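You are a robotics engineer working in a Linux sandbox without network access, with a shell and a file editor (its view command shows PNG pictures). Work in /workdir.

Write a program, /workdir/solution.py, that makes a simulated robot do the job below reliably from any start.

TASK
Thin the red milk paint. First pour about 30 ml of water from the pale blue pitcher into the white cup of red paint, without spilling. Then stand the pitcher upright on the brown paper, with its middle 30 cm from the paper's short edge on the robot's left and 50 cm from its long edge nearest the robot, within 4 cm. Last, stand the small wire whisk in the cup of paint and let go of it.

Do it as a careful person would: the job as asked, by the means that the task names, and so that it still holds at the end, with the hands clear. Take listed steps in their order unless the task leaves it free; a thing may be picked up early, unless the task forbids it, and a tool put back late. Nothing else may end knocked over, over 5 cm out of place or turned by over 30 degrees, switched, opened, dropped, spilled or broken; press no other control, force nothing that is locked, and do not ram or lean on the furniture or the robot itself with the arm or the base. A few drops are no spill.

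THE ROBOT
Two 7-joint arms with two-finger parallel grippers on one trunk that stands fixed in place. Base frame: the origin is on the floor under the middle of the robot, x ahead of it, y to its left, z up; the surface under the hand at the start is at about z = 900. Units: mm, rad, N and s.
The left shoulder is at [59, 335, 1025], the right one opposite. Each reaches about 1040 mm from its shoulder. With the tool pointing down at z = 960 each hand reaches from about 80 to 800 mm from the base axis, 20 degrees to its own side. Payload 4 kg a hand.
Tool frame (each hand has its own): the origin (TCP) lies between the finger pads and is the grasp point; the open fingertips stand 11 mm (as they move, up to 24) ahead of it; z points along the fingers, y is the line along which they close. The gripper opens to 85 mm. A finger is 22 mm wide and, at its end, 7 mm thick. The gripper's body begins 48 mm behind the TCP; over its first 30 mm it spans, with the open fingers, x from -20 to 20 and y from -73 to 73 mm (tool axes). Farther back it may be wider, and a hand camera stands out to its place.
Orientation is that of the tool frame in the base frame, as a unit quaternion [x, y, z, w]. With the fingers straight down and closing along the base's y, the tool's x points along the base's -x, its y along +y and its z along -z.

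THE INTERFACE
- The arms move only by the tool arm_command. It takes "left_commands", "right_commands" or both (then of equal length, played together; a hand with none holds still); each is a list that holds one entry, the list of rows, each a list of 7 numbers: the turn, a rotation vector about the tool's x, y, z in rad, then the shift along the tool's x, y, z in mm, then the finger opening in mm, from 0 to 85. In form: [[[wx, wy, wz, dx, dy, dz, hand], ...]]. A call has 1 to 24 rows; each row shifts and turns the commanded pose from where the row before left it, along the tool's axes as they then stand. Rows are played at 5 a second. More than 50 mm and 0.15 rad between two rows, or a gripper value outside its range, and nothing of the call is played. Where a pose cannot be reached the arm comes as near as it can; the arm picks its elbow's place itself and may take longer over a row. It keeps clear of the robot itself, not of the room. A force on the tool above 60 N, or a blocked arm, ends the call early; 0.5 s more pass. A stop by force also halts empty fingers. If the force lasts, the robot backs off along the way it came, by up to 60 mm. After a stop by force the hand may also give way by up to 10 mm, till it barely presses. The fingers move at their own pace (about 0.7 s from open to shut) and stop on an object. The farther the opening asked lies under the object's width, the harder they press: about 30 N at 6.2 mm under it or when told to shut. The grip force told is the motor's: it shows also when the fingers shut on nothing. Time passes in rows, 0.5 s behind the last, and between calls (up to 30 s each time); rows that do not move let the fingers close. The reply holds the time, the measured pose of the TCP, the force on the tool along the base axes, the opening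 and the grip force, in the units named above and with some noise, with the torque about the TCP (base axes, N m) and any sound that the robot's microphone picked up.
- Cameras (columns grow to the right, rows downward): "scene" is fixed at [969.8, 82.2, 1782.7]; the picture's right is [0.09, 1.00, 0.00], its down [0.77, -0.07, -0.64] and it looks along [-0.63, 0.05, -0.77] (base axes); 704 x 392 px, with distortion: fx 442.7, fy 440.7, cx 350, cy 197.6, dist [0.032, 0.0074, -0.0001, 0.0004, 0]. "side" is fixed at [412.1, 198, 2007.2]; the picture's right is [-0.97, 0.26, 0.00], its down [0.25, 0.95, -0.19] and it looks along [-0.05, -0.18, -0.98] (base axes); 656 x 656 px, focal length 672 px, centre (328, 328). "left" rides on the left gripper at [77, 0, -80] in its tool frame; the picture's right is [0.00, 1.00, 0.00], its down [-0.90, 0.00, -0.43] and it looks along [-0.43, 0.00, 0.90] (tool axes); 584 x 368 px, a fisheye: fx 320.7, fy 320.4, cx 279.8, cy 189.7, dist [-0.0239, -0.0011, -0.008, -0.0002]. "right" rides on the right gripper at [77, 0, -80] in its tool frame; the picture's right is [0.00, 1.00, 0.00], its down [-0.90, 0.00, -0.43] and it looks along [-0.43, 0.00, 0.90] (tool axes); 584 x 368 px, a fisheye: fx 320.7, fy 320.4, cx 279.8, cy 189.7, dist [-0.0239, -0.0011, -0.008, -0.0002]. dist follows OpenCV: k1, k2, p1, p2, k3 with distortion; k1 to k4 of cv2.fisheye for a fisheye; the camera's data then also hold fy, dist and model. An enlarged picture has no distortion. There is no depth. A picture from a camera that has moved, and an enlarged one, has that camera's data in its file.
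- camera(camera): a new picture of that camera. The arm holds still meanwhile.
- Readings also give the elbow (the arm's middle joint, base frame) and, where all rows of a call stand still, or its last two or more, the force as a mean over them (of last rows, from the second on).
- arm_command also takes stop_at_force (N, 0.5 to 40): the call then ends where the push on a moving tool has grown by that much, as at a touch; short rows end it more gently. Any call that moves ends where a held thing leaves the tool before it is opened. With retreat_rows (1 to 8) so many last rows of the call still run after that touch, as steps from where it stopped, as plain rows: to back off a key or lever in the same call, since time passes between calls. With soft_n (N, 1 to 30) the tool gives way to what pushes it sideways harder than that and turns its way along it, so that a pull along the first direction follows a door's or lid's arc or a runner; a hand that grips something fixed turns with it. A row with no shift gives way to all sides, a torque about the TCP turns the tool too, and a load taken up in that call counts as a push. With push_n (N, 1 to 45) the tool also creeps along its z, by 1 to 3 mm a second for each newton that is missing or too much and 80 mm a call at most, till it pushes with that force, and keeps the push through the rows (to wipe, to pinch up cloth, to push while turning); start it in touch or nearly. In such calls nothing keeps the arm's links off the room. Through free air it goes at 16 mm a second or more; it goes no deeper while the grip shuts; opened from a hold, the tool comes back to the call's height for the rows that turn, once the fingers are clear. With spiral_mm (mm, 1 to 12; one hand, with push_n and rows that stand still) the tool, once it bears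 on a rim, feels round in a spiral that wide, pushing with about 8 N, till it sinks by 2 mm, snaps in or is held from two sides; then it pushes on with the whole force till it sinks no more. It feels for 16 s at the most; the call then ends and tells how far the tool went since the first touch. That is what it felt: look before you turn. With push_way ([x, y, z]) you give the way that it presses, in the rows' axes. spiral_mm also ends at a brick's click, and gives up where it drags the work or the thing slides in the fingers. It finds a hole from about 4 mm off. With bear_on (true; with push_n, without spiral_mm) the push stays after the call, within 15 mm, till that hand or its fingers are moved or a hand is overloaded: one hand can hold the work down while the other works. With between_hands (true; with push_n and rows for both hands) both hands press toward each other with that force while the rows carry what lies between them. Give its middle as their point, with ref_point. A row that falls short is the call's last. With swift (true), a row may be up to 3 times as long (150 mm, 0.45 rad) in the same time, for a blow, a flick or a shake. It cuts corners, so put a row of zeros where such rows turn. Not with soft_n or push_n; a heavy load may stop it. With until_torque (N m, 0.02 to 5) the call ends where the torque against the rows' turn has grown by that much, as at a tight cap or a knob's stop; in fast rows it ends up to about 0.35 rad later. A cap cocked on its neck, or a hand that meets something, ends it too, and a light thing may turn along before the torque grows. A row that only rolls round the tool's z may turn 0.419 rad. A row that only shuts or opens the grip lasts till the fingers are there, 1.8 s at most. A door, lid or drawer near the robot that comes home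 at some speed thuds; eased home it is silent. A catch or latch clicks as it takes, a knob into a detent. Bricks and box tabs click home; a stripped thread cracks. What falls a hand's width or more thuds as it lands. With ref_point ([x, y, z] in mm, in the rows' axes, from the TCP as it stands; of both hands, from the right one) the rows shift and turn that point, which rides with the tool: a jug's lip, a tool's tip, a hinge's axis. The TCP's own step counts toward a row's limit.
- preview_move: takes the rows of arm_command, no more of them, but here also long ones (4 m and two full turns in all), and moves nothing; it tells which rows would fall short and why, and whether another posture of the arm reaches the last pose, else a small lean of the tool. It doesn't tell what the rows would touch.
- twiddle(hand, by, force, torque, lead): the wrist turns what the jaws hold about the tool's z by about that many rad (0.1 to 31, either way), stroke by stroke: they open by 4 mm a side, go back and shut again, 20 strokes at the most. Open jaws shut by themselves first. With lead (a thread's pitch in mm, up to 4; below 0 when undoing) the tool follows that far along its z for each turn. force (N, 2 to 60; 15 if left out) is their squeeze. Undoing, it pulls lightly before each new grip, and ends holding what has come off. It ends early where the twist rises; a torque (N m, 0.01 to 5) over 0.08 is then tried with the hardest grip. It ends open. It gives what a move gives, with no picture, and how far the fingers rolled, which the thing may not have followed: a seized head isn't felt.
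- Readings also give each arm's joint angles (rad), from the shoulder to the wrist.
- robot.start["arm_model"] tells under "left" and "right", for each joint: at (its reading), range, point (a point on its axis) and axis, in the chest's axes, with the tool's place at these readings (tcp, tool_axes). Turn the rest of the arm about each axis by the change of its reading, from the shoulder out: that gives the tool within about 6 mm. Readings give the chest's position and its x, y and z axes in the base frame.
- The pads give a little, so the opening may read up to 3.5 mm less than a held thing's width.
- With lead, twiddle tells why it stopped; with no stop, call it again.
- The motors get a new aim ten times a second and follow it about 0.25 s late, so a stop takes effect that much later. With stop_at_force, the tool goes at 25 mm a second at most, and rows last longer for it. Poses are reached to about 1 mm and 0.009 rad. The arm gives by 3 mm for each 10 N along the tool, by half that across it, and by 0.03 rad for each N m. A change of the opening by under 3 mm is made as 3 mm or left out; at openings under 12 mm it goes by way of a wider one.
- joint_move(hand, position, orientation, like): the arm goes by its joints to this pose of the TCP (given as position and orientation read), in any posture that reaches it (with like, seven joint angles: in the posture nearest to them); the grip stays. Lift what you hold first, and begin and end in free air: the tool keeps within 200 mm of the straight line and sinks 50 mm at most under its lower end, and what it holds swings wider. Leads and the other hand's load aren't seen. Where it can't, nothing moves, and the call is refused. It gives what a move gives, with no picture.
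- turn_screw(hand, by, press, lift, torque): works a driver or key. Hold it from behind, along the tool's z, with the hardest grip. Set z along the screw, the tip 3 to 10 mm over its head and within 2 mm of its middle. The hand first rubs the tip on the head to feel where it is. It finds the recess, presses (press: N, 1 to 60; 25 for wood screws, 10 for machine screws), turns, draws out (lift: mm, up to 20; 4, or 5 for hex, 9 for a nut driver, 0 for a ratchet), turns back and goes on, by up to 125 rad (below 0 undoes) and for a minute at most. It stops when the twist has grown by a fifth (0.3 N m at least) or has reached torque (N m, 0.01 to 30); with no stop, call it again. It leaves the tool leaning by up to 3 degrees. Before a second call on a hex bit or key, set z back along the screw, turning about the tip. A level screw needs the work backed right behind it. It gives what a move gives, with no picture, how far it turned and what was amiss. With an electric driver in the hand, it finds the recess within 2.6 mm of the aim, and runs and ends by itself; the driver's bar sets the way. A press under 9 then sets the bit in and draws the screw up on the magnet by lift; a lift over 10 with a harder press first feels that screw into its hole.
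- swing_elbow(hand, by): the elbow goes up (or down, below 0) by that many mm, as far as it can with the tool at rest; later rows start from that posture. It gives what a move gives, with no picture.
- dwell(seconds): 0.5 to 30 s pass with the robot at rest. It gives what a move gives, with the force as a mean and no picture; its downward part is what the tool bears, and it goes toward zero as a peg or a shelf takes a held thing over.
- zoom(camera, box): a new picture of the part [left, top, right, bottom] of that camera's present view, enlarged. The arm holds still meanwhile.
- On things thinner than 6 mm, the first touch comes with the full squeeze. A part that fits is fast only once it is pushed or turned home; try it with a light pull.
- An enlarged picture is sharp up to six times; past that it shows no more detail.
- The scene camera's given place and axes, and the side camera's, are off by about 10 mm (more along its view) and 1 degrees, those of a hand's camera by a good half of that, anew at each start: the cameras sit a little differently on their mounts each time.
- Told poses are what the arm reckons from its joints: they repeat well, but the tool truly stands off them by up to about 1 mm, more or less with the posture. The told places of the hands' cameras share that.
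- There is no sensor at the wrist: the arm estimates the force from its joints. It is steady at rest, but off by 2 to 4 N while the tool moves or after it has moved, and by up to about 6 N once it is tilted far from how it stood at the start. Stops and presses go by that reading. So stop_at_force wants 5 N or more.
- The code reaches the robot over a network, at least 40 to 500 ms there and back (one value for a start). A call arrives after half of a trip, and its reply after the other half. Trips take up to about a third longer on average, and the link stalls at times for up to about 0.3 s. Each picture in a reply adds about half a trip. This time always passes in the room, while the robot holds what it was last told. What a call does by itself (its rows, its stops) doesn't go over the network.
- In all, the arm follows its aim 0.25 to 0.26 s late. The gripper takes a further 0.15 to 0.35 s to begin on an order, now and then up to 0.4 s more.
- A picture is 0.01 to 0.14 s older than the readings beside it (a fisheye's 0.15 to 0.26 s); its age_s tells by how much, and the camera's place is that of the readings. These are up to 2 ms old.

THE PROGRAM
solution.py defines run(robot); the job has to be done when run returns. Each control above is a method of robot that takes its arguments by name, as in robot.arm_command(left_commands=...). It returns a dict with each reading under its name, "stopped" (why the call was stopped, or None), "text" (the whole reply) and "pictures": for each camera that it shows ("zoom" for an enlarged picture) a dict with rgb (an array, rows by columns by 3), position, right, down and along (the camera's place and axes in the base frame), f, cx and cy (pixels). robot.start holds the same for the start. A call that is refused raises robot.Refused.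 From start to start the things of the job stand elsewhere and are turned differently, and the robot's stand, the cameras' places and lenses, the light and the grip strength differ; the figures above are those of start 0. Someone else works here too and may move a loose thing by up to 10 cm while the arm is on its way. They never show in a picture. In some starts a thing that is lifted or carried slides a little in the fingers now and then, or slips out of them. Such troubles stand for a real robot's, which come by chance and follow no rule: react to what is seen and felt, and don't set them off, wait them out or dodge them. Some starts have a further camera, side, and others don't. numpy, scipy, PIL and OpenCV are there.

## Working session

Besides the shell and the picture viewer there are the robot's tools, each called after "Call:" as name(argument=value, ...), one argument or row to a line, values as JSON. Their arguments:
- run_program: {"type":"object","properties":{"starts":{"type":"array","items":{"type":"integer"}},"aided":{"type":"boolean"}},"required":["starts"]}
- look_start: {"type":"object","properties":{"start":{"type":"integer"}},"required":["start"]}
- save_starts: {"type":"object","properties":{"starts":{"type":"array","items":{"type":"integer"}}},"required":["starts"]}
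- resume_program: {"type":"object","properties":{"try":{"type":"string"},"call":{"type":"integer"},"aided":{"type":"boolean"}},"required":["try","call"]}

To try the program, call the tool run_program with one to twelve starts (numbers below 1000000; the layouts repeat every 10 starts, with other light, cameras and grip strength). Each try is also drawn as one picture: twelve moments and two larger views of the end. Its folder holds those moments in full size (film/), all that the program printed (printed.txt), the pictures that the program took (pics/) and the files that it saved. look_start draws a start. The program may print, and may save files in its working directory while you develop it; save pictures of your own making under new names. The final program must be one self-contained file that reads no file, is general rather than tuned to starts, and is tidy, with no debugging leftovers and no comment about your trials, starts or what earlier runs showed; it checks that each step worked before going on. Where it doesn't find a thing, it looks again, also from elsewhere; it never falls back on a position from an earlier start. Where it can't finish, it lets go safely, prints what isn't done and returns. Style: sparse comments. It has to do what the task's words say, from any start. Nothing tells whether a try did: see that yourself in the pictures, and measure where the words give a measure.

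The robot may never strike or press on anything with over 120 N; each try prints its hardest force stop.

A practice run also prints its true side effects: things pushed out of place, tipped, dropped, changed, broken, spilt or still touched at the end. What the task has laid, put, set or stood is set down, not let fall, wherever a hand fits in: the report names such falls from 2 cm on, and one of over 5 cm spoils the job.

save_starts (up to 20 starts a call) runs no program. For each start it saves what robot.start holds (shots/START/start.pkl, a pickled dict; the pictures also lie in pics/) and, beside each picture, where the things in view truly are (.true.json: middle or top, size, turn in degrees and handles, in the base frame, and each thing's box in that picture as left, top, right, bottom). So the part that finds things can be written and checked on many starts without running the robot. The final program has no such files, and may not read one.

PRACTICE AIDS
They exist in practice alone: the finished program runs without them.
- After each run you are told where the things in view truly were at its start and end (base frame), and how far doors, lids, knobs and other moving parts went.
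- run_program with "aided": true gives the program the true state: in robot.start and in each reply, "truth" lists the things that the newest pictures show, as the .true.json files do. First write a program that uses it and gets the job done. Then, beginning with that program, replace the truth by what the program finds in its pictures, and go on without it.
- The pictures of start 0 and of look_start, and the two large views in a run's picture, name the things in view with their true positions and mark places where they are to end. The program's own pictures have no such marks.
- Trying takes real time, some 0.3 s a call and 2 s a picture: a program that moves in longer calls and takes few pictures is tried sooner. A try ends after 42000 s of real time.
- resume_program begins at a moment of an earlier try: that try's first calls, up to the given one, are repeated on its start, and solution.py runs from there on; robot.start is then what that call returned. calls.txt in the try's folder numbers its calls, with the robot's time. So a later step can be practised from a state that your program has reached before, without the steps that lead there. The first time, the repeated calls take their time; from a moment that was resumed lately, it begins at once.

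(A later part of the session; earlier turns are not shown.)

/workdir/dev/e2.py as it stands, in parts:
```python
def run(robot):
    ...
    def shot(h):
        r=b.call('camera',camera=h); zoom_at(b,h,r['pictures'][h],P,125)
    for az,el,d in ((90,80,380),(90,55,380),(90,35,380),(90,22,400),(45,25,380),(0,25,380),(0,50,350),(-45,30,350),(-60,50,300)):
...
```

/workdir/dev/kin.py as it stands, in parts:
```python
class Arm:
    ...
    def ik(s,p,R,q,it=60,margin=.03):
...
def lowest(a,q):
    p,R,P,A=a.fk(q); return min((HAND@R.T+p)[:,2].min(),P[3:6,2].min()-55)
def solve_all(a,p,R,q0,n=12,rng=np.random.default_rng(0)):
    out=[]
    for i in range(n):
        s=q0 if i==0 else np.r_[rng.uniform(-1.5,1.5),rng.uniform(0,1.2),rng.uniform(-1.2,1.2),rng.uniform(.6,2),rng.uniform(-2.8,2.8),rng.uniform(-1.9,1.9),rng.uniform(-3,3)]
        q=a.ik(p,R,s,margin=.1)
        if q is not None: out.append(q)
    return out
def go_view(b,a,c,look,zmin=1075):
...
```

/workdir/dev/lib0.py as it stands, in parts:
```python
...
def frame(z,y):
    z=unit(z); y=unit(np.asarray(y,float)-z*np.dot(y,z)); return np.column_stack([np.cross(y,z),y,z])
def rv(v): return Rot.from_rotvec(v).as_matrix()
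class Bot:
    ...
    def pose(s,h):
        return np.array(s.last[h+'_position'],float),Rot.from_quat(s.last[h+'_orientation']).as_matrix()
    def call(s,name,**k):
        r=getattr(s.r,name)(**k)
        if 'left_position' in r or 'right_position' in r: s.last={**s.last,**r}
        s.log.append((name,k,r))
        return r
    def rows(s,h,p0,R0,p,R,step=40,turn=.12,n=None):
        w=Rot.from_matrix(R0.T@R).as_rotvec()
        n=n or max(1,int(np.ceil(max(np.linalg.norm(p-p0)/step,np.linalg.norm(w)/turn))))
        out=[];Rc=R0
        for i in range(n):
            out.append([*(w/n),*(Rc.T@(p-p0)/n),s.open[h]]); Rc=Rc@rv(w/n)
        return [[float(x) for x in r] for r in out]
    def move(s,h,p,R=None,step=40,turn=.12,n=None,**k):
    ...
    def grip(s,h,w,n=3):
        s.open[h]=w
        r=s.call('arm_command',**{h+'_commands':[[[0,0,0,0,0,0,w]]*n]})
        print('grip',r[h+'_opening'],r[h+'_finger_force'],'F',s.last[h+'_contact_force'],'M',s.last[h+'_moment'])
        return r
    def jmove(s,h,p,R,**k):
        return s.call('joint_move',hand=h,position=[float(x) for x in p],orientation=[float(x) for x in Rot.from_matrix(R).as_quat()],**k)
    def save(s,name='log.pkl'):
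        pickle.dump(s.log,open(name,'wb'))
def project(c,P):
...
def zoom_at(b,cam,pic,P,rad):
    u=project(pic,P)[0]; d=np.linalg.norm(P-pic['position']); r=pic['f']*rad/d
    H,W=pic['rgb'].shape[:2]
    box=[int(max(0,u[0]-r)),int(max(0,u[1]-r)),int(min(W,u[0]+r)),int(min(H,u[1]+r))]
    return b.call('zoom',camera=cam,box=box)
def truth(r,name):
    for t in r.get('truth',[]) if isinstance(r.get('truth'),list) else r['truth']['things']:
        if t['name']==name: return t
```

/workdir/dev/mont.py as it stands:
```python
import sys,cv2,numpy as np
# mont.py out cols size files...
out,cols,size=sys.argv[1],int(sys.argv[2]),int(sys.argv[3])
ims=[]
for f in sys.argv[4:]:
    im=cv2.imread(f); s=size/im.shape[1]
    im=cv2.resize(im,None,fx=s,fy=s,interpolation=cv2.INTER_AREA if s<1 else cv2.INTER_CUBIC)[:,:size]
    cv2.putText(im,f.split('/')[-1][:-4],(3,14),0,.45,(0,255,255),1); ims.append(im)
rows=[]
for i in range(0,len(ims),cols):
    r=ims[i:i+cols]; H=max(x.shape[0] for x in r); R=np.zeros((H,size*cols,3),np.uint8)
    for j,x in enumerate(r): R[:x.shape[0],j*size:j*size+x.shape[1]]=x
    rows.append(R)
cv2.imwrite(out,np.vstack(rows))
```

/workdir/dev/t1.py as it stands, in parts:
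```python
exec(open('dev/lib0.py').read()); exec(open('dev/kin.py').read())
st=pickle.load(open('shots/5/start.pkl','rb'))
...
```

View /workdir/dev/m.png

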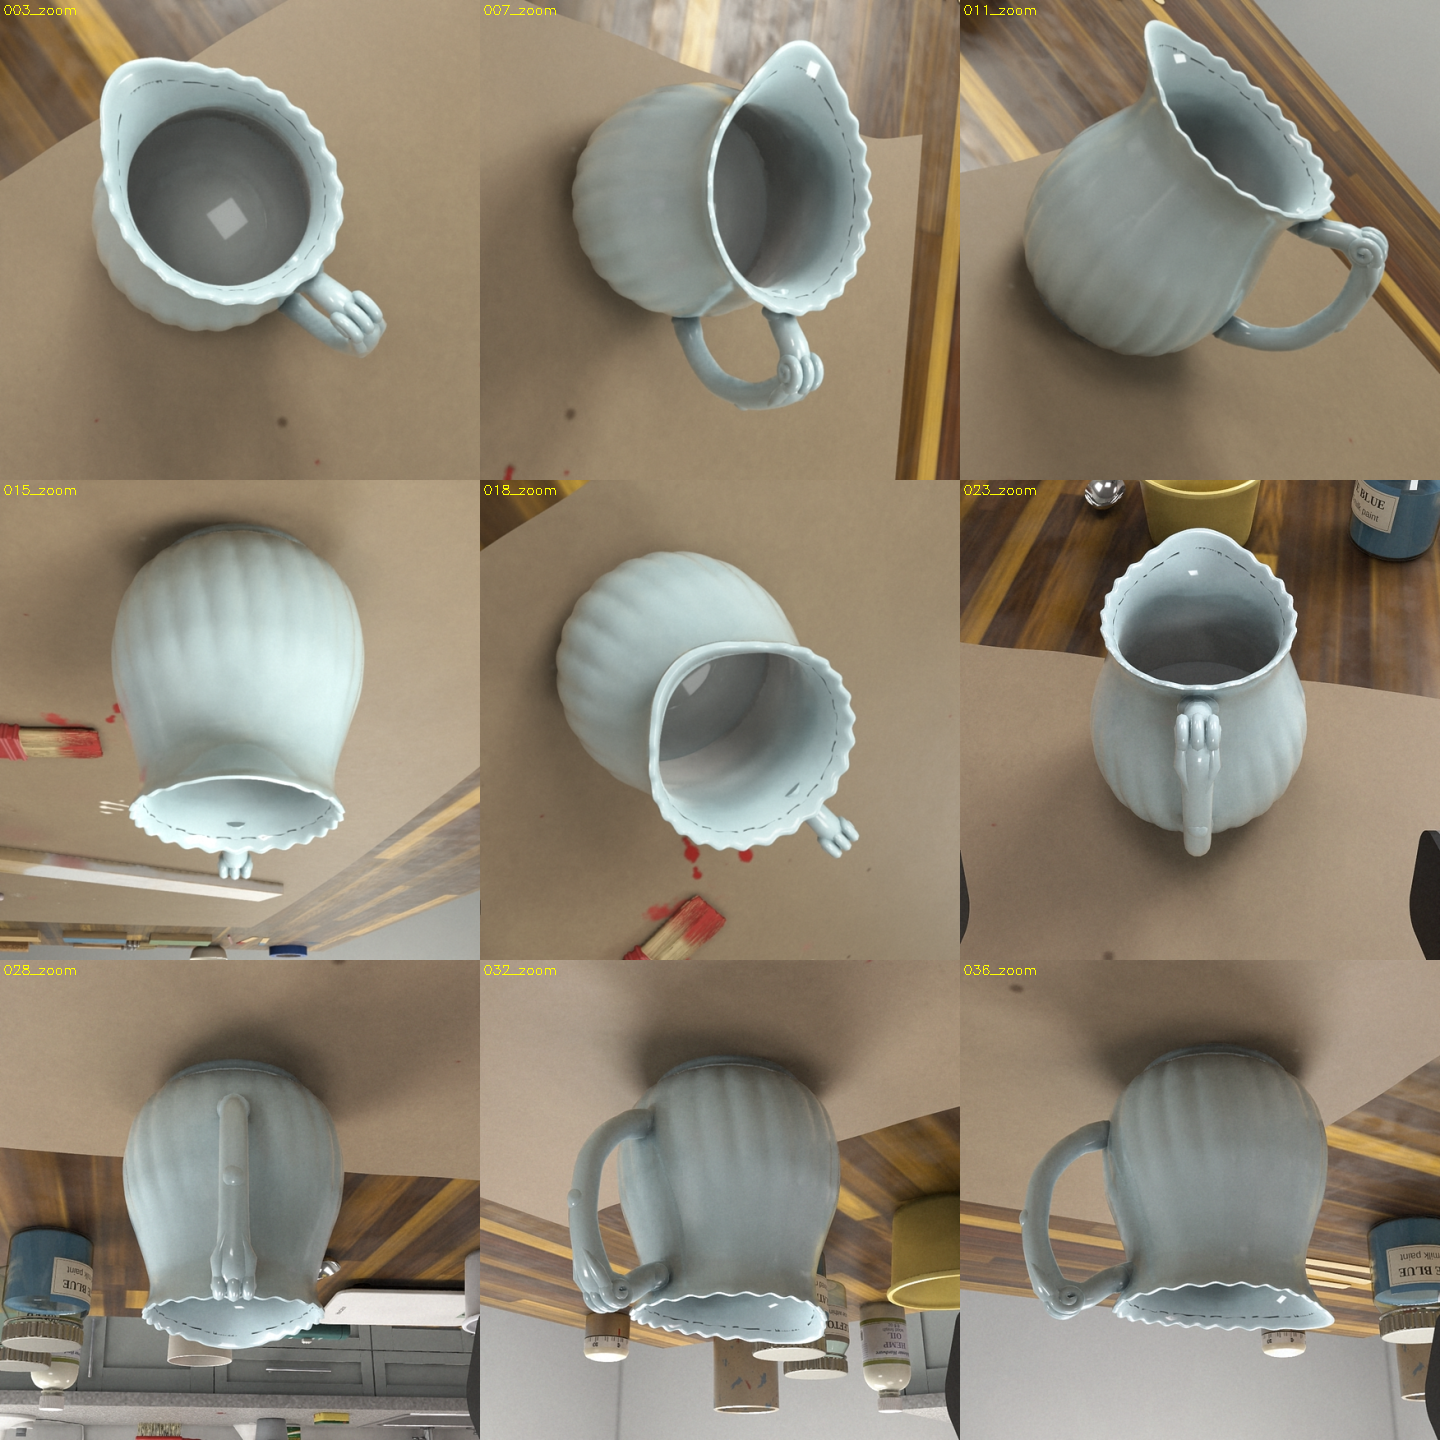

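```bash
cd /workdir; cat > dev/t2.py <<'E'
exec(open('dev/lib0.py').read())
log=pickle.load(open('runs/003_start0/log.pkl','rb'))
Z=[r['pictures']['zoom'] for n,k,r in log if n=='zoom']
P=np.array([627,249,900.]); y=np.radians(99); ex=np.array([np.cos(y),np.sin(y),0]); ey=np.array([-ex[1],ex[0],0])
S=3.5
def rect(c,e1,e2,o,a0,a1,b0,b1):
    a,b=np.meshgrid(np.arange(a0,a1,1/S),np.arange(b1,b0,-1/S))
    u=project(c,o+a.reshape(-1,1)*e1+b.reshape(-1,1)*e2).reshape(*a.shape,2).astype(np.float32)
    im=cv2.remap(c['rgb'][...,::-1].copy(),u[...,0],u[...,1],cv2.INTER_LINEAR)
    for t in range(a0,a1+1,20):
        x=int((t-a0)*S); cv2.line(im,(x,0),(x,im.shape[0]),(0,255,255),1); cv2.putText(im,str(t),(x+2,12),0,.4,(0,0,255))
    for t in range(b0,b1+1,20):
        x=int((b1-t)*S); cv2.line(im,(0,x),(im.shape[1],x),(0,255,255),1); cv2.putText(im,str(t),(2,x-2),0,.4,(0,0,255))
    return im
ez=np.array([0,0,1.])
ims=[rect(Z[i],ex,ez,P,-100,100,0,180) for i in(2,8)]+[rect(Z[6],ey,ez,P-83*ex,-100,100,0,180),rect(Z[0],ex,ey,P+148*ez,-100,100,-100,80)]
cv2.imwrite('dev/m.png',np.vstack([np.hstack(ims[:2]),np.hstack(ims[2:])]))
E
python3 dev/t2.py
```

```text
(no output)
```

View /workdir/dev/m.png

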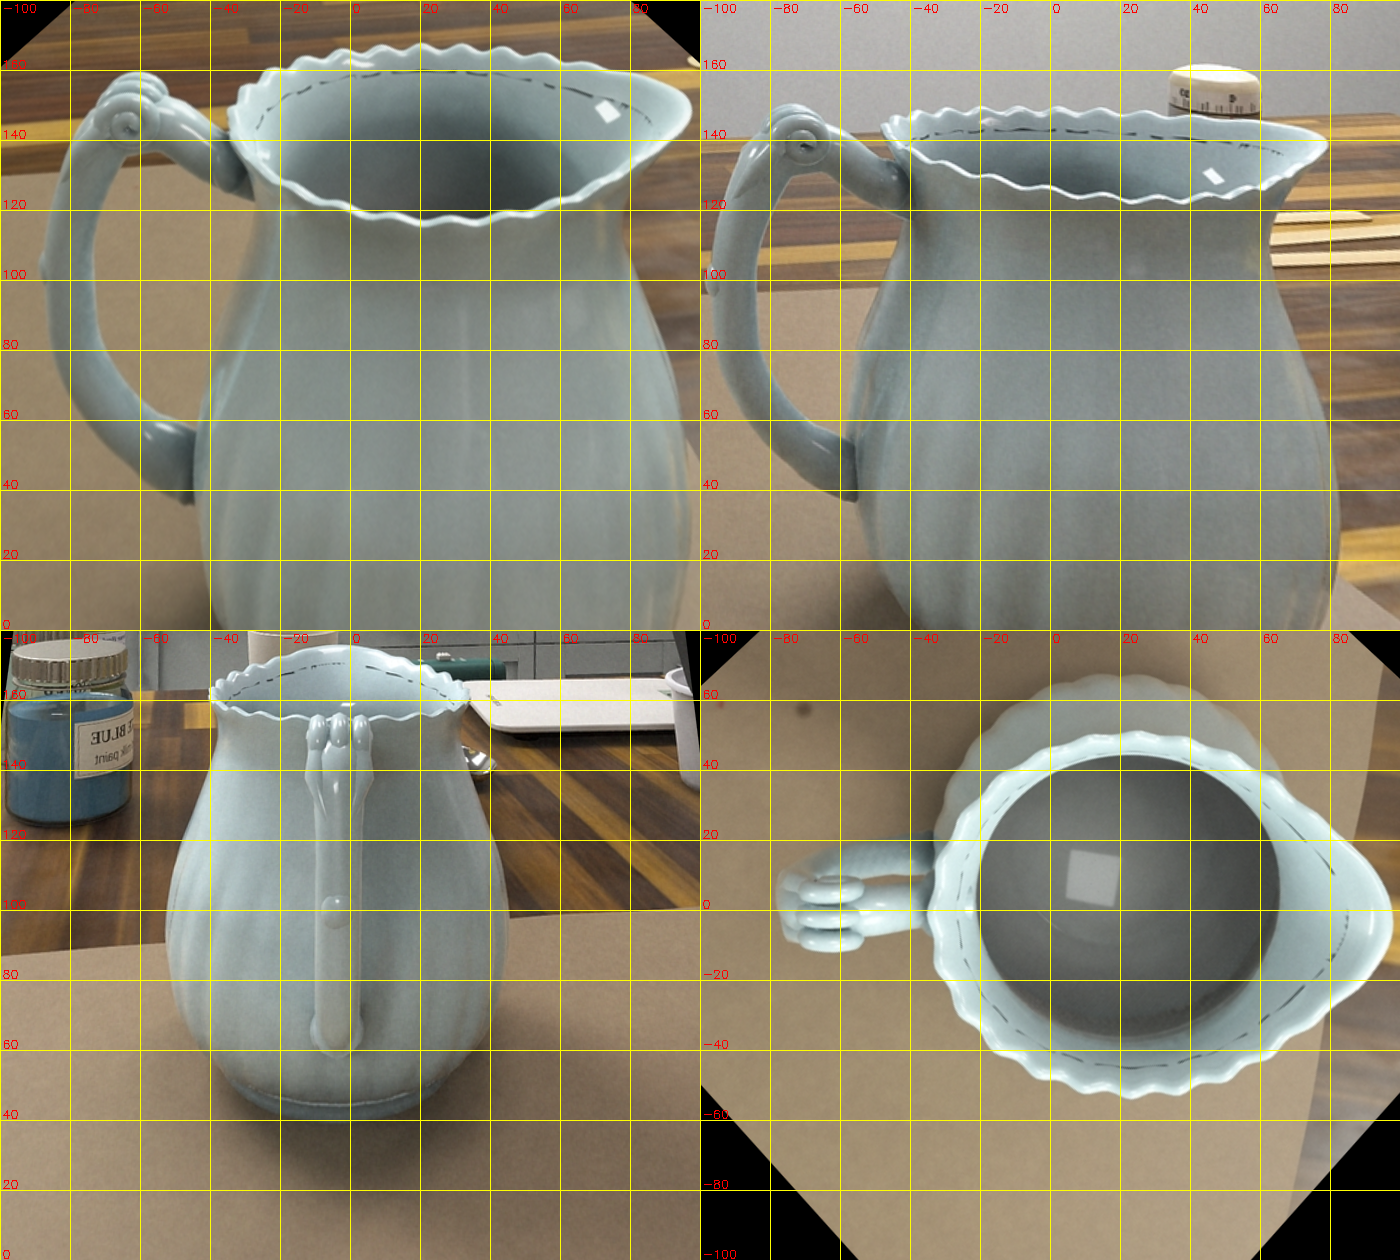

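```bash
cd /workdir; cat >> dev/kin.py <<'E'
def goto(b,a,p,R,zmin=1075):
    h=a.h; q0=np.array(b.last[h+'_joint angles']); C=[]
    for q in solve_all(a,p,R,q0,25):
        m=np.minimum(q-a.lo,a.hi-q).min()
        if min(lowest(a,q0+(q-q0)*t) for t in np.linspace(0,1,12))>zmin: C.append((np.linalg.norm(q-q0)-6*min(m,.6),q))
    C.sort(key=lambda x:x[0])
    for _,q in C[:5]:
        try:
            r=b.jmove(h,p,R,like=[float(x) for x in q]); print('goto',np.round(p),r[h+'_joint angles'],r['stopped'],r['time']); return True
        except Exception as e: print('refused',e)
    print('no goto'); return False
def tr(b,name='pale blue pitcher',cam='side'):
    r=b.call('camera',camera=cam); t=truth(r,name)
    if t: print('  T',r['time'],{k:v for k,v in t.items() if k not in('name','size','box')})
    return t
def dw(b,h,s=1):
    r=b.call('dwell',seconds=s); print('  dwell',r['time'],r[h+'_mean force'],r[h+'_moment'],r[h+'_opening'],r[h+'_finger_force'],[l for l in r['text'].split('\n') if not l.startswith(('left_','right_','chest','time'))]); return r
E
cat > dev/e3.py <<'E'
def run(robot):
    b=Bot(robot); h='right'; a=Arm(robot.start,h); ez=np.array([0,0,1.])
    for pitch,gx,gz in ((20,-80,100),(50,-76,122),(90,-76,128),(0,-78,85)):
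        pit=tr(b); P=np.array(pit['centre']); P[2]=900; y=np.radians(pit['yaw'])
        ex=np.array([np.cos(y),np.sin(y),0]); ey=np.cross(ez,ex)
        print('=== pitch',pitch)
        f=np.radians(pitch); z=ex*np.cos(f)-ez*np.sin(f); R=frame(z,-ey)
        G=P+gx*ex+gz*ez
        pre=G-70*z; hi=pre.copy(); hi[2]=1160
        if not goto(b,a,hi,R): continue
        b.move(h,pre,R); dw(b,h); b.move(h,G,R,step=20); dw(b,h)
        b.grip(h,20,2); b.grip(h,0,3); dw(b,h); tr(b)
        b.call('camera',camera=h)
        for dz in(8,16,30):
            b.move(h,G+dz*ez,R,step=4); dw(b,h); t=tr(b)
            if t['tilt']>10: break
        dw(b,h,5); tr(b)
        zoom_at(b,'scene',robot.start['pictures']['scene'],G,150)
        b.move(h,G,R,step=4); dw(b,h); b.grip(h,85,4); b.move(h,pre,R); b.move(h,hi,R)
    b.save()
E
cat dev/lib0.py dev/kin.py dev/e3.py > solution.py
```

```text
(no output)
```

Call:
run_program(
  starts=[0],
  aided=true,
)

```text
start 0: the program crashed; ended at 1 s after 1 calls; force stops 0; side effects: none; picture: runs/004_start0/film.png
truly, at the start (base frame, mm): pale blue pitcher middle [627.0, 249.0, 978.0], turned 99.0 degrees; paint cup middle [358.0, -216.0, 938.0], turned -148.0 degrees; papered table top top [540.0, -350.0, 900.0], turned -90.0 degrees; mini whisk middle [316.0, -49.0, 912.0], turned -6.0 degrees; white mixing cup middle [280.0, 545.0, 938.0], turned -90.0 degrees; bottle cap middle [326.0, 273.0, 1030.0], turned -28.0 degrees; kitchen scale tare button middle [238.0, 679.0, 919.0], slid to -0.0 (shut 0.0, open 2.0); two-inch paint brush middle [405.0, 7.0, 907.0], turned 4.0 degrees; powder spoon middle [475.0, 650.0, 909.0], turned -87.0 degrees; kitchen scale middle [320.0, 740.0, 909.0], turned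 -86.0 degrees; yellow mixing cup middle [580.0, 550.0, 938.0], turned -90.0 degrees; bonding agent bottle middle [326.0, 273.0, 967.0], turned -28.0 degrees; kraft paper sheet middle [534.0, -366.0, 900.0], its own corners [[172.0, 361.0, 900.0], [165.0, -1089.0, 900.0], [887.0, -1094.0, 900.0], [888.0, 385.0, 900.0]], 100% lying open; powder tub middle [590.0, 760.0, 943.0], turned -55.0 degrees; mixer switch middle [424.0, 872.0, 933.0], slid to 0.0 (shut 0.0, open 12.0); half-painted board middle [504.0, -474.0, 910.0], turned -21.0 degrees
truly, at the end (base frame, mm): pale blue pitcher middle [627.0, 249.0, 978.0], turned 99.0 degrees; paint cup middle [358.0, -216.0, 938.0], turned -148.0 degrees; papered table top top [540.0, -350.0, 900.0], turned -90.0 degrees; mini whisk middle [316.0, -49.0, 912.0], turned -6.0 degrees; white mixing cup middle [280.0, 545.0, 938.0], turned -90.0 degrees; bottle cap middle [326.0, 273.0, 1030.0], turned -28.0 degrees; kitchen scale tare button middle [238.0, 679.0, 919.0], slid to -0.0 (shut 0.0, open 2.0); two-inch paint brush middle [405.0, 7.0, 907.0], turned 4.0 degrees; powder spoon middle [475.0, 650.0, 909.0], turned -87.0 degrees; kitchen scale middle [320.0, 740.0, 909.0], turned -86.0 degrees; yellow mixing cup middle [580.0, 550.0, 938.0], turned -90.0 degrees; bonding agent bottle middle [326.0, 273.0, 967.0], turned -28.0 degrees; kraft paper sheet middle [534.0, -366.0, 900.0], its own corners [[172.0, 361.0, 900.0], [165.0, -1089.0, 900.0], [887.0, -1094.0, 900.0], [888.0, 385.0, 900.0]], 100% lying open; powder tub middle [590.0, 760.0, 943.0], turned -55.0 degrees; mixer switch middle [424.0, 872.0, 933.0], slid to 0.0 (shut 0.0, open 12.0); half-painted board middle [504.0, -474.0, 910.0], turned -21.0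 degrees
truly, parts that move: kitchen scale tare button slides from 0 (shut) to 2 (open) mm: -0 at the start, -0 to -0 on the way, -0 at the end; mixer switch slides from 0 (shut) to 12 (open) mm: 0 at the start, 0 to 0 on the way, 0 at the end
Traceback (most recent call last):
  File "solution.py", line 144, in run
    pit=tr(b); P=np.array(pit['centre']); P[2]=900; y=np.radians(pit['yaw'])
  File "solution.py", line 137, in tr
    if t: print('  T',r['time'],{k:v for k,v in t.items() if k not in('name','size','box')})
                      ~^^^^^^^^
KeyError: 'time'
```

```bash
cd /workdir; sed -i "s/print('  T',r\['time'\],/print('  T',/" dev/kin.py; cat dev/lib0.py dev/kin.py dev/e3.py > solution.py
```

```text
(no output)
```

Call:
run_program(
  starts=[0],
  aided=true,
)

```text
start 0: the program ran to its end; ended at 99 s after 58 calls; force stops 0; side effects: none; picture: runs/005_start0/film.png
truly, at the start (base frame, mm): pale blue pitcher middle [627.0, 249.0, 978.0], turned 99.0 degrees; paint cup middle [358.0, -216.0, 938.0], turned -148.0 degrees; papered table top top [540.0, -350.0, 900.0], turned -90.0 degrees; mini whisk middle [316.0, -49.0, 912.0], turned -6.0 degrees; white mixing cup middle [280.0, 545.0, 938.0], turned -90.0 degrees; bottle cap middle [326.0, 273.0, 1030.0], turned -28.0 degrees; kitchen scale tare button middle [238.0, 679.0, 919.0], slid to -0.0 (shut 0.0, open 2.0); two-inch paint brush middle [405.0, 7.0, 907.0], turned 4.0 degrees; powder spoon middle [475.0, 650.0, 909.0], turned -87.0 degrees; kitchen scale middle [320.0, 740.0, 909.0], turned -86.0 degrees; yellow mixing cup middle [580.0, 550.0, 938.0], turned -90.0 degrees; bonding agent bottle middle [326.0, 273.0, 967.0], turned -28.0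 degrees; kraft paper sheet middle [534.0, -366.0, 900.0], its own corners [[172.0, 361.0, 900.0], [165.0, -1089.0, 900.0], [887.0, -1094.0, 900.0], [888.0, 385.0, 900.0]], 100% lying open; powder tub middle [590.0, 760.0, 943.0], turned -55.0 degrees; mixer switch middle [424.0, 872.0, 933.0], slid to 0.0 (shut 0.0, open 12.0); half-painted board middle [504.0, -474.0, 910.0], turned -21.0 degrees
truly, at the end (base frame, mm): pale blue pitcher middle [621.0, 246.0, 978.0], turned 102.0 degrees; paint cup middle [358.0, -216.0, 938.0], turned -148.0 degrees; papered table top top [540.0, -350.0, 900.0], turned -90.0 degrees; mini whisk middle [316.0, -49.0, 912.0], turned -6.0 degrees; white mixing cup middle [280.0, 545.0, 938.0], turned -90.0 degrees; bottle cap middle [326.0, 273.0, 1030.0], turned -28.0 degrees; kitchen scale tare button middle [238.0, 679.0, 919.0], slid to -0.0 (shut 0.0, open 2.0); two-inch paint brush middle [405.0, 7.0, 907.0], turned 4.0 degrees; powder spoon middle [475.0, 650.0, 909.0], turned -87.0 degrees; kitchen scale middle [320.0, 740.0, 909.0], turned -86.0 degrees; yellow mixing cup middle [580.0, 550.0, 938.0], turned -90.0 degrees; bonding agent bottle middle [326.0, 273.0, 967.0], turned -28.0 degrees; used measuring scoop middle [356.0, 181.0, 918.0], turned -90.0 degrees; powder tub middle [590.0, 760.0, 943.0], turned -55.0 degrees; mixer switch middle [424.0, 872.0, 933.0], slid to 0.0 (shut 0.0, open 12.0)
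truly, parts that move: kitchen scale tare button slides from 0 (shut) to 2 (open) mm: -0 at the start, -0 to -0 on the way, -0 at the end; mixer switch slides from 0 (shut) to 12 (open) mm: 0 at the start, 0 to 0 on the way, 0 at the end
2.0, 246.0, 978.0], 'yaw': 102.0, 'tilt': 0, 'foot_top_z': [900.0, 1056.0], 'handles': [[639.0, 165.0, 1000.0]]}
=== pitch 90
no goto
  T {'centre': [622.0, 246.0, 978.0], 'yaw': 102.0, 'tilt': 0, 'foot_top_z': [900.0, 1056.0], 'handles': [[639.0, 165.0, 1000.0]]}
=== pitch 0
goto [ 653.  101. 1160.] [-0.051, 1.173, -0.88, 0.747, -0.81, 1.276, 1.695] None 54.1
move right [653. 101. 985.] err [-0.5 -0.2 -0.5] 0.26 F [0.1, -1.5, 3.1] M [-0.49, -0.12, 0.06]
  dwell 57.9 [-0.22, 0.01, 1.34] [-0.18, 0.13, 0.1] 85.3 0.1 []
move right [638. 170. 985.] err [ 0.4 -0.3  0.3] 0.35 F [-0.3, -1.8, 2.8] M [-0.41, 0.0, -0.05]
  dwell 61.5 [-0.75, -2.53, 1.44] [-0.16, -0.04, -0.11] 85.3 0.1 []
grip 20.0 0.0 F [-0.9, -2.6, 1.3] M [-0.15, -0.04, -0.13]
grip 13.3 29.5 F [0.6, -2.3, 1.3] M [-0.24, -0.16, 0.12]
  dwell 67.8 [0.66, -2.3, 1.28] [-0.28, -0.17, 0.11] 13.3 30.2 []
  T {'centre': [621.0, 245.0, 978.0], 'yaw': 102.0, 'tilt': 0, 'foot_top_z': [900.0, 1056.0], 'handles': [[638.0, 165.0, 1001.0]]}
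move right [638. 170. 993.] err [-0.3  1.3 -1.4] 0.42 F [-0.2, -0.6, -3.6] M [-0.43, -0.07, 0.15]
  dwell 72.2 [0.83, -0.35, -4.74] [-0.16, 0.05, 0.07] 13.3 29.7 []
  T {'centre': [621.0, 246.0, 981.0], 'yaw': 101.0, 'tilt': 3, 'foot_top_z': [899.0, 1063.0], 'handles': [[638.0, 166.0, 1008.0]]}
move right [ 638.  170. 1001.] err [0.1 0.4 0.7] 0.13 F [0.5, -1.0, -4.5] M [-0.2, 0.04, 0.09]
  dwell 76.2 [0.53, -0.79, -4.16] [-0.14, 0.05, 0.11] 13.3 29.4 []
  T {'centre': [621.0, 245.0, 985.0], 'yaw': 102.0, 'tilt': 7, 'foot_top_z': [896.0, 1073.0], 'handles': [[637.0, 167.0, 1017.0]]}
move right [ 638.  170. 1015.] err [-0.4 -0.5  0.5] 0.05 F [-1.1, -0.6, -5.8] M [-0.05, 0.04, -0.2]
  dwell 80.3 [-1.1, -1.49, -4.23] [0.04, 0.09, -0.17] 13.3 29.5 []
  T {'centre': [622.0, 242.0, 990.0], 'yaw': 101.0, 'tilt': 13, 'foot_top_z': [894.0, 1087.0], 'handles': [[637.0, 168.0, 1030.0]]}
  dwell 86.8 [-0.93, -1.81, -3.62] [0.07, 0.09, -0.15] 13.3 30.1 []
  T {'centre': [622.0, 242.0, 990.0], 'yaw': 101.0, 'tilt': 13, 'foot_top_z': [894.0, 1087.0], 'handles': [[637.0, 168.0, 1030.0]]}
move right [638. 170. 985.] err [ 0.2 -0.3  0.7] 0.75 F [-1.2, -2.7, 4.5] M [-0.51, -0.18, -0.03]
  dwell 92.5 [-1.05, -2.43, 3.8] [-0.54, -0.18, 0.04] 13.3 30.5 []
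grip 85.3 0.2 F [1.1, -1.2, 1.6] M [-0.17, -0.05, 0.3]
move right [653. 101. 985.] err [-0.1 -0.5 -0.5] 1.09 F [0.3, -0.3, 1.1] M [-0.2, 0.04, 0.08]
move right [ 653.  101. 1160.] err [-0.4  1.2  0.4] 0.17 F [0.0, -1.0, 0.7] M [-0.22, -0.09, 0.05]
```

```bash
cd /workdir; cut -c1-170 runs/005_start0/printed.txt | sed 's/foot_top_z/ft/; s/, .handles.*//'
```

```text
  T {'centre': [627.0, 249.0, 978.0], 'yaw': 99.0, 'tilt': 0, 'ft': [900.0, 1056.0]
=== pitch 20
goto [ 650.  105. 1160.] [0.052, 1.007, -0.667, 0.642, -0.651, 1.325, 1.447] None 5.0
move right [ 650.  105. 1024.] err [-1.1 -0.5 -0. ] 0.19 F [0.8, -0.3, 0.3] M [-0.15, -0.01, 0.24]
  dwell 8.7 [0.29, -0.48, 0.84] [-0.2, -0.02, 0.17] 85.3 0.1 []
move right [ 640.  170. 1000.] err [0.9 0.6 0.8] 0.39 F [0.9, -2.2, 0.4] M [-0.01, 0.08, 0.25]
  dwell 12.4 [1.4, -1.59, 0.29] [-0.05, 0.08, 0.39] 85.3 0.0 []
grip 20.0 0.2 F [1.4, -1.6, 0.3] M [-0.04, 0.09, 0.41]
grip 13.3 29.7 F [1.4, 0.0, 0.0] M [-0.19, 0.06, 0.31]
  dwell 18.6 [1.34, -0.03, -0.19] [-0.18, 0.06, 0.31] 13.3 29.9 []
  T {'centre': [627.0, 249.0, 978.0], 'yaw': 98.0, 'tilt': 0, 'ft': [900.0, 1056.0]
move right [ 640.  170. 1008.] err [-1.5  0.5 -2.5] 0.5 F [2.2, -2.1, -5.7] M [-0.07, 0.1, 0.28]
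  dwell 22.9 [0.84, -0.55, -5.45] [-0.19, 0.1, 0.2] 13.3 29.8 []
  T {'centre': [625.0, 247.0, 981.0], 'yaw': 98.0, 'tilt': 3, 'ft': [899.0, 1063.0]
move right [ 640.  170. 1016.] err [1.5 0.  1. ] 0.41 F [-0.5, 1.7, -6.1] M [-0.04, 0.04, 0.01]
  dwell 26.9 [0.62, 0.52, -4.94] [-0.05, 0.11, 0.1] 13.3 29.5 []
  T {'centre': [628.0, 244.0, 985.0], 'yaw': 99.0, 'tilt': 7, 'ft': [897.0, 1073.0]
move right [ 640.  170. 1030.] err [-0.5  0.6 -0.6] 0.15 F [0.3, 2.3, -5.1] M [-0.35, 0.08, 0.06]
  dwell 31.1 [0.18, 1.27, -4.79] [-0.04, 0.17, 0.0] 13.3 29.7 []
  T {'centre': [627.0, 241.0, 990.0], 'yaw': 99.0, 'tilt': 13, 'ft': [894.0, 1085.0]
  dwell 37.6 [0.31, 1.06, -4.32] [-0.05, 0.18, 0.02] 13.3 29.1 []
  T {'centre': [627.0, 241.0, 990.0], 'yaw': 99.0, 'tilt': 13, 'ft': [894.0, 1085.0]
move right [ 640.  170. 1000.] err [ 0.7 -1.   1.3] 0.83 F [1.5, -1.1, 0.6] M [0.18, 0.19, 0.29]
  dwell 43.2 [1.14, -2.06, 1.65] [0.06, 0.08, 0.22] 13.3 29.4 []
grip 85.3 0.0 F [-0.1, -1.6, 1.3] M [-0.1, -0.02, -0.03]
move right [ 650.  105. 1024.] err [-0.4  0.9  0.5] 1.14 F [1.3, -1.0, 1.9] M [-0.29, 0.12, 0.23]
move right [ 650.  105. 1160.] err [-0.4  0.1 -0.6] 0.22 F [1.3, -1.7, 0.5] M [-0.08, 0.02, 0.21]
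  T {'centre': [622.0, 246.0, 978.0], 'yaw': 102.0, 'tilt': 0, 'ft': [900.0, 1056.0]
=== pitch 50
no goto
  T {'centre': [622.0, 246.0, 978.0], 'yaw': 102.0, 'tilt': 0, 'ft': [900.0, 1056.0]
=== pitch 90
no goto
  T {'centre': [622.0, 246.0, 978.0], 'yaw': 102.0, 'tilt': 0, 'ft': [900.0, 1056.0]
=== pitch 0
goto [ 653.  101. 1160.] [-0.051, 1.173, -0.88, 0.747, -0.81, 1.276, 1.695] None 54.1
move right [653. 101. 985.] err [-0.5 -0.2 -0.5] 0.26 F [0.1, -1.5, 3.1] M [-0.49, -0.12, 0.06]
  dwell 57.9 [-0.22, 0.01, 1.34] [-0.18, 0.13, 0.1] 85.3 0.1 []
move right [638. 170. 985.] err [ 0.4 -0.3  0.3] 0.35 F [-0.3, -1.8, 2.8] M [-0.41, 0.0, -0.05]
  dwell 61.5 [-0.75, -2.53, 1.44] [-0.16, -0.04, -0.11] 85.3 0.1 []
grip 20.0 0.0 F [-0.9, -2.6, 1.3] M [-0.15, -0.04, -0.13]
grip 13.3 29.5 F [0.6, -2.3, 1.3] M [-0.24, -0.16, 0.12]
  dwell 67.8 [0.66, -2.3, 1.28] [-0.28, -0.17, 0.11] 13.3 30.2 []
  T {'centre': [621.0, 245.0, 978.0], 'yaw': 102.0, 'tilt': 0, 'ft': [900.0, 1056.0]
move right [638. 170. 993.] err [-0.3  1.3 -1.4] 0.42 F [-0.2, -0.6, -3.6] M [-0.43, -0.07, 0.15]
  dwell 72.2 [0.83, -0.35, -4.74] [-0.16, 0.05, 0.07] 13.3 29.7 []
  T {'centre': [621.0, 246.0, 981.0], 'yaw': 101.0, 'tilt': 3, 'ft': [899.0, 1063.0]
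move right [ 638.  170. 1001.] err [0.1 0.4 0.7] 0.13 F [0.5, -1.0, -4.5] M [-0.2, 0.04, 0.09]
  dwell 76.2 [0.53, -0.79, -4.16] [-0.14, 0.05, 0.11] 13.3 29.4 []
  T {'centre': [621.0, 245.0, 985.0], 'yaw': 102.0, 'tilt': 7, 'ft': [896.0, 1073.0]
move right [ 638.  170. 1015.] err [-0.4 -0.5  0.5] 0.05 F [-1.1, -0.6, -5.8] M [-0.05, 0.04, -0.2]
  dwell 80.3 [-1.1, -1.49, -4.23] [0.04, 0.09, -0.17] 13.3 29.5 []
  T {'centre': [622.0, 242.0, 990.0], 'yaw': 101.0, 'tilt': 13, 'ft': [894.0, 1087.0]
  dwell 86.8 [-0.93, -1.81, -3.62] [0.07, 0.09, -0.15] 13.3 30.1 []
  T {'centre': [622.0, 242.0, 990.0], 'yaw': 101.0, 'tilt': 13, 'ft': [894.0, 1087.0]
move right [638. 170. 985.] err [ 0.2 -0.3  0.7] 0.75 F [-1.2, -2.7, 4.5] M [-0.51, -0.18, -0.03]
  dwell 92.5 [-1.05, -2.43, 3.8] [-0.54, -0.18, 0.04] 13.3 30.5 []
grip 85.3 0.2 F [1.1, -1.2, 1.6] M [-0.17, -0.05, 0.3]
move right [653. 101. 985.] err [-0.1 -0.5 -0.5] 1.09 F [0.3, -0.3, 1.1] M [-0.2, 0.04, 0.08]
move right [ 653.  101. 1160.] err [-0.4  1.2  0.4] 0.17 F [0.0, -1.0, 0.7] M [-0.22, -0.09, 0.05]
```

```bash
cd /workdir; sed -i "s/if t: print('  T',{k:v for k,v in t.items() if k not in('name','size','box')})/if t: print('  T',t['centre'],t['yaw'],t['tilt'],t.get('handles'),{k:v for k,v in t.items() if k not in('name','size','box','centre','yaw','tilt','handles','foot_top_z')})/" dev/kin.py
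cat > dev/e4.py <<'E'
def run(robot):
    b=Bot(robot); h='left'; a=Arm(robot.start,h); ez=np.array([0,0,1.])
    for lean,gx,gz in ((0,-55,116),(20,-55,112)):
        pit=tr(b); P=np.array(pit['centre']); P[2]=900; y=np.radians(pit['yaw'])
        ex=np.array([np.cos(y),np.sin(y),0]); ey=np.cross(ez,ex)
        print('=== lean',lean)
        f=np.radians(lean); z=-ex*np.sin(f)-ez*np.cos(f); R=frame(z,ex)
        G=P+gx*ex+gz*ez
        pre=G-75*z
        if not goto(b,a,pre,R,1060): continue
        b.call('camera',camera=h); dw(b,h)
        r=b.move(h,G,R,step=5,stop_at_force=8); tr(b)
        zoom_at(b,'scene',robot.start['pictures']['scene'],G,150)
        if r['stopped']: b.move(h,pre,R); continue
        b.grip(h,76,2); b.grip(h,0,3); dw(b,h); tr(b)
        b.call('camera',camera=h)
        for dz in(8,20,35):
            b.move(h,G+dz*ez,R,step=4); t=tr(b)
            if t['tilt']>10: break
        dw(b,h,5); tr(b)
        zoom_at(b,'scene',robot.start['pictures']['scene'],G,150)
        b.move(h,G,R,step=4); dw(b,h); b.grip(h,85,4); b.move(h,pre,R)
    b.save()
E
cat dev/lib0.py dev/kin.py dev/e4.py > solution.py
```

```text
(no output)
```

Call:
run_program(
  starts=[5],
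  aided=true,
)

```text
start 5: the program ran to its end; ended at 41 s after 26 calls; force stops 0; side effects: none; picture: runs/006_start5/film.png
truly, at the start (base frame, mm): pale blue pitcher middle [552.0, 197.0, 978.0], turned 75.0 degrees; paint cup middle [357.0, -229.0, 938.0], turned -89.0 degrees; papered table top top [540.0, -350.0, 900.0], turned -90.0 degrees; mini whisk middle [316.0, -49.0, 912.0], turned -6.0 degrees; white mixing cup middle [280.0, 545.0, 938.0], turned -90.0 degrees; bottle cap middle [326.0, 273.0, 1030.0], turned -28.0 degrees; kitchen scale tare button middle [238.0, 679.0, 919.0], slid to -0.0 (shut 0.0, open 2.0); powder spoon middle [475.0, 650.0, 909.0], turned -87.0 degrees; kitchen scale middle [320.0, 740.0, 909.0], turned -86.0 degrees; kraft paper sheet middle [534.0, -366.0, 900.0], its own corners [[172.0, 361.0, 900.0], [165.0, -1089.0, 900.0], [887.0, -1094.0, 900.0], [888.0, 385.0, 900.0]], 100% lying open; yellow mixing cup middle [580.0, 550.0, 938.0], turned -90.0 degrees; bonding agent bottle middle [326.0, 273.0, 967.0], turned -28.0 degrees; half-painted board middle [504.0, -475.0, 910.0], turned -21.0 degrees; two-inch paint brush middle [405.0, 7.0, 907.0], turned 4.0 degrees; powder tub middle [590.0, 760.0, 943.0], turned -55.0 degrees; mixer switch middle [424.0, 872.0, 933.0], slid to 0.0 (shut 0.0, open 12.0)
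truly, at the end (base frame, mm): pale blue pitcher middle [553.0, 198.0, 978.0], turned 75.0 degrees; paint cup middle [357.0, -229.0, 938.0], turned -89.0 degrees; papered table top top [540.0, -350.0, 900.0], turned -90.0 degrees; mini whisk middle [316.0, -49.0, 912.0], turned -6.0 degrees; two-inch paint brush middle [405.0, 7.0, 907.0], turned 4.0 degrees; bottle cap middle [326.0, 273.0, 1030.0], turned -28.0 degrees; used measuring scoop middle [356.0, 181.0, 918.0], turned -90.0 degrees; bonding agent bottle middle [326.0, 273.0, 967.0], turned -28.0 degrees; kraft paper sheet middle [534.0, -366.0, 900.0], its own corners [[172.0, 361.0, 900.0], [165.0, -1089.0, 900.0], [887.0, -1094.0, 900.0], [888.0, 385.0, 900.0]], 100% lying open; half-painted board middle [504.0, -475.0, 910.0], turned -21.0 degrees; yellow mixing cup middle [580.0, 550.0, 938.0], turned -90.0 degrees
truly, parts that move: kitchen scale tare button slides from 0 (shut) to 2 (open) mm: -0 at the start, -0 to -0 on the way, -0 at the end; mixer switch slides from 0 (shut) to 12 (open) mm: 0 at the start, 0 to 0 on the way, 0 at the end
  T [552.0, 197.0, 978.0] 75.0 0 [[531.0, 117.0, 1000.0]] {}
=== lean 0
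goto [ 538.  144. 1091.] [0.911, 0.649, 1.159, 1.094, -0.593, 1.721, -2.822] None 4.3
  dwell 6.8 [1.0, 0.3, -0.69] [-0.1, 0.28, -0.03] 85.2 0.0 []
move left [ 538.  144. 1016.] err [-0.4 -0.2 -0.1] 0.05 F [1.4, 0.1, -0.3] M [-0.05, 0.28, 0.19]
  T [552.0, 197.0, 978.0] 75.0 0 [[531.0, 117.0, 1000.0]] {}
grip 76.3 0.0 F [1.3, 0.1, -0.3] M [-0.05, 0.28, 0.18]
grip 64.8 37.4 F [0.3, -2.1, 2.0] M [-0.12, 0.32, 0.16]
  dwell 17.4 [0.26, -2.14, 2.06] [-0.1, 0.32, 0.17] 64.8 37.5 []
  T [552.0, 198.0, 978.0] 75.0 0 [[532.0, 118.0, 1000.0]] {}
move left [ 538.  144. 1024.] err [ 0.5  1.1 -3.9] 0.95 F [0.7, 0.4, -9.6] M [-0.82, 0.25, 0.05]
  T [553.0, 199.0, 981.0] 75.0 1 [[533.0, 119.0, 1004.0]] {}
move left [ 538.  144. 1036.] err [-0.1 -0.7  3.4] 0.77 F [2.0, -0.4, -9.7] M [-0.77, 0.38, -0.01]
  T [553.0, 198.0, 1002.0] 75.0 1 [[532.0, 118.0, 1023.0]] {}
move left [ 538.  144. 1051.] err [-0.3 -0.6  0.3] 0.58 F [0.6, 0.1, -8.9] M [-0.74, 0.34, 0.09]
  T [552.0, 199.0, 1013.0] 75.0 1 [[532.0, 118.0, 1035.0]] {}
  dwell 30.7 [0.5, 0.0, -8.77] [-0.73, 0.32, 0.09] 64.8 37.4 []
  T [552.0, 199.0, 1013.0] 76.0 1 [[532.0, 118.0, 1035.0]] {}
move left [ 538.  144. 1016.] err [-0.8  0.   0.4] 0.13 F [0.8, -0.9, -7.9] M [-0.43, 0.3, 0.05]
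  dwell 36.6 [0.99, -0.94, -7.72] [-0.37, 0.3, 0.03] 64.8 37.5 []
grip 85.2 0.1 F [0.2, -1.5, 1.1] M [0.07, 0.13, 0.03]
move left [ 538.  144. 1091.] err [0.  0.  0.9] 0.13 F [0.4, -0.1, 0.3] M [0.07, 0.06, -0.07]
  T [553.0, 198.0, 978.0] 75.0 0 [[532.0, 119.0, 1000.0]] {}
=== lean 20
no goto
```

```bash
cd /workdir; P=runs/006_start5/pics; ls $P | grep png | tr '\n' ' '; python3 dev/mont.py dev/m.png 2 600 $P/*zoom.png $(ls $P/*left.png | tail -2)
```

```text
000_left.png 000_right.png 000_scene.png 000_side.png 001_side.png 003_left.png 007_side.png 008_zoom.png 013_side.png 014_left.png 017_side.png 019_side.png 021_side.png 024_side.png 025_zoom.png 031_side.png 
```

View /workdir/dev/m.png

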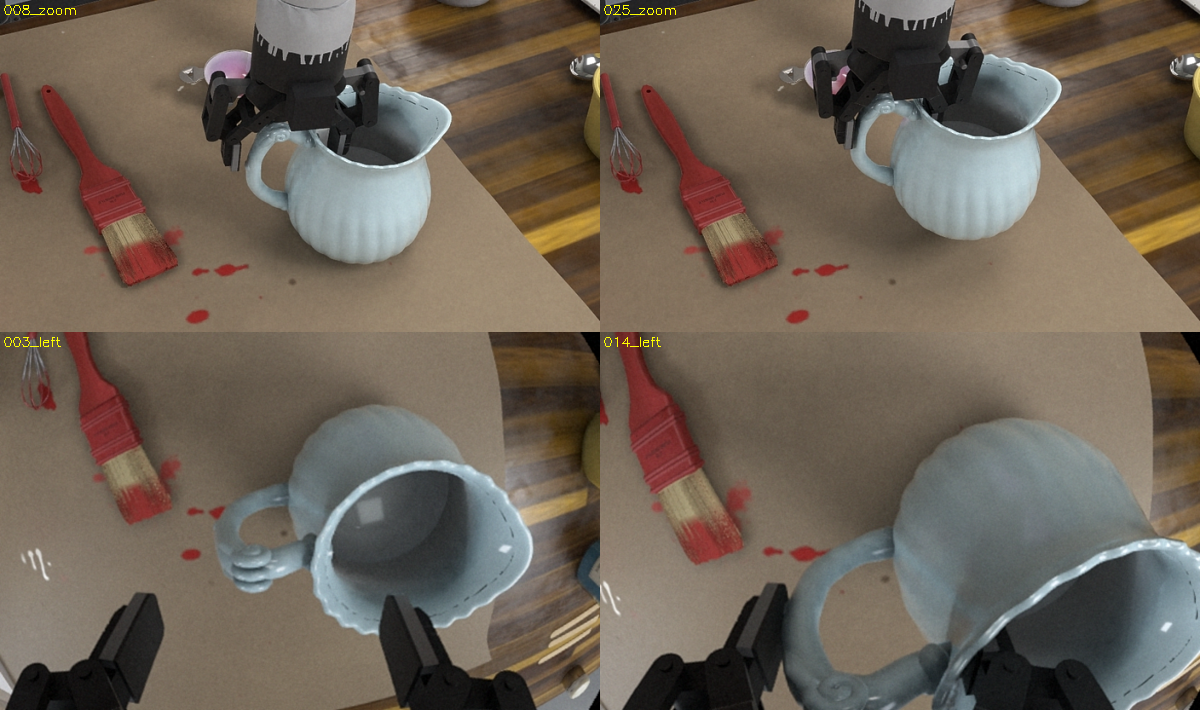

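```bash
cd /workdir; cat >> dev/kin.py <<'E'
ez=np.array([0,0,1.])
def Rz(a): return rv(ez*a)
def Ry(a): return rv(np.array([0,a,0.]))
def interp(A,B,step=40,turn=.12):
    (p0,R0),(p1,R1)=A,B; w=Rot.from_matrix(R0.T@R1).as_rotvec()
    n=max(1,int(np.ceil(max(np.linalg.norm(p1-p0)/step,np.linalg.norm(w)/turn))))
    return [(p0+(p1-p0)*i/n,R0@rv(w*i/n)) for i in range(1,n+1)]
def follow(b,h,poses,**k):
    for i in range(0,len(poses),24):
        p0,R0=b.pose(h); rows=[]
        for p,R in poses[i:i+24]:
            rows.append([float(x) for x in [*Rot.from_matrix(R0.T@R).as_rotvec(),*(R0.T@(p-p0)),b.open[h]]]); p0,R0=p,R
        r=b.call('arm_command',**{h+'_commands':[rows]},**k)
        ex=[l for l in r['text'].split('\n') if not l.startswith(('left_','right_','chest','time')) and 'joints allow' not in l]
        if ex: print('   !',ex)
        if r['stopped']: print('stopped',r['stopped']); break
    return r
def track(a,q,poses):
    m=9
    for p,R in poses:
        q=a.ik(p,R,q,it=12)
        if q is None: return None,-1
        m=min(m,np.minimum(q-a.lo,a.hi-q).min())
    return q,m
E
cat > dev/e5.py <<'E'
LIP=np.array([91,0,148.])
def run(robot):
    b=Bot(robot); h='left'; a=Arm(robot.start,h); o=Arm(robot.start,'right')
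    pit=tr(b); P=np.array(pit['centre']); P[2]=900; y=np.radians(pit['yaw'])
    C=np.array(truth(robot.start,'paint cup')['centre']); C[2]=900
    g=np.array([-55,0,116.]); best=None
    def jug(psi,th):
        R=Rz(psi)@Ry(th); lip=C+Rz(psi)@np.array([-12,0,0])+ez*np.interp(np.degrees(th),[0,30,45,60,80],[200,165,140,120,110])
        return lip-R@LIP,R
    for sgn in(1,-1):
        Rg=frame([0,0,-1],[sgn,0,0]); tool=lambda J:(J[0]+J[1]@g,J[1]@Rg)
        pre=tool((P+75*ez,Rz(y)))
        for q0 in solve_all(a,*pre,np.array(b.last[h+'_joint angles']),8):
            q1,m1=track(a,q0,interp(pre,tool((P,Rz(y))))+[tool((P+50*ez,Rz(y)))])
            if q1 is None: continue
            for d in np.radians(np.arange(-160,161,20)):
                path=interp((P+50*ez,Rz(y)),jug(y+d,0),60,.2)+[jug(y+d,t) for t in np.radians(np.arange(10,81,10))]
                q2,m=track(a,q1,[tool(J) for J in path])
                if q2 is not None and (best is None or min(m,m1)-.02*abs(d)>best[0]): best=(min(m,m1)-.02*abs(d),sgn,q0,y+d)
    print(best); _,sgn,q0,psi=best
    Rg=frame([0,0,-1],[sgn,0,0]); tool=lambda J:(J[0]+J[1]@g,J[1]@Rg)
    for az in(90,-90):
        d=Rz(psi+np.radians(az))[:,0]
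        if d[1]<0: break
    go_view(b,o,C+d*250+ez*280,C+50*ez)
    b.jmove(h,*tool((P+75*ez,Rz(y))),like=[float(x) for x in q0])
    follow(b,h,interp(b.pose(h),tool((P,Rz(y))),8))
    b.grip(h,76,2); b.grip(h,0,3)
    follow(b,h,interp(b.pose(h),tool((P+50*ez,Rz(y))),5)); tr(b)
    pic=b.call('camera',camera='right')['pictures']['right']
    zoom_at(b,'right',pic,C+60*ez,75)
    follow(b,h,[tool(J) for J in interp((P+50*ez,Rz(y)),jug(psi,0),15,.05)]); tr(b)
    th=0
    for t in [20,30]+list(range(33,66,3)):
        follow(b,h,[tool(jug(psi,x)) for x in np.radians(np.linspace(th,t,int(t-th)//2+2)[1:])]); th=t
        print('tilt',t,len(b.log)); zoom_at(b,'right',pic,C+80*ez,110); dw(b,h,2); zoom_at(b,'right',pic,C+60*ez,75); tr(b)
    follow(b,h,[tool(jug(psi,x)) for x in np.radians(np.arange(th,-1,-3))]); tr(b)
    b.save()
E
cat dev/lib0.py dev/kin.py dev/e5.py > solution.py
```

```text
(no output)
```

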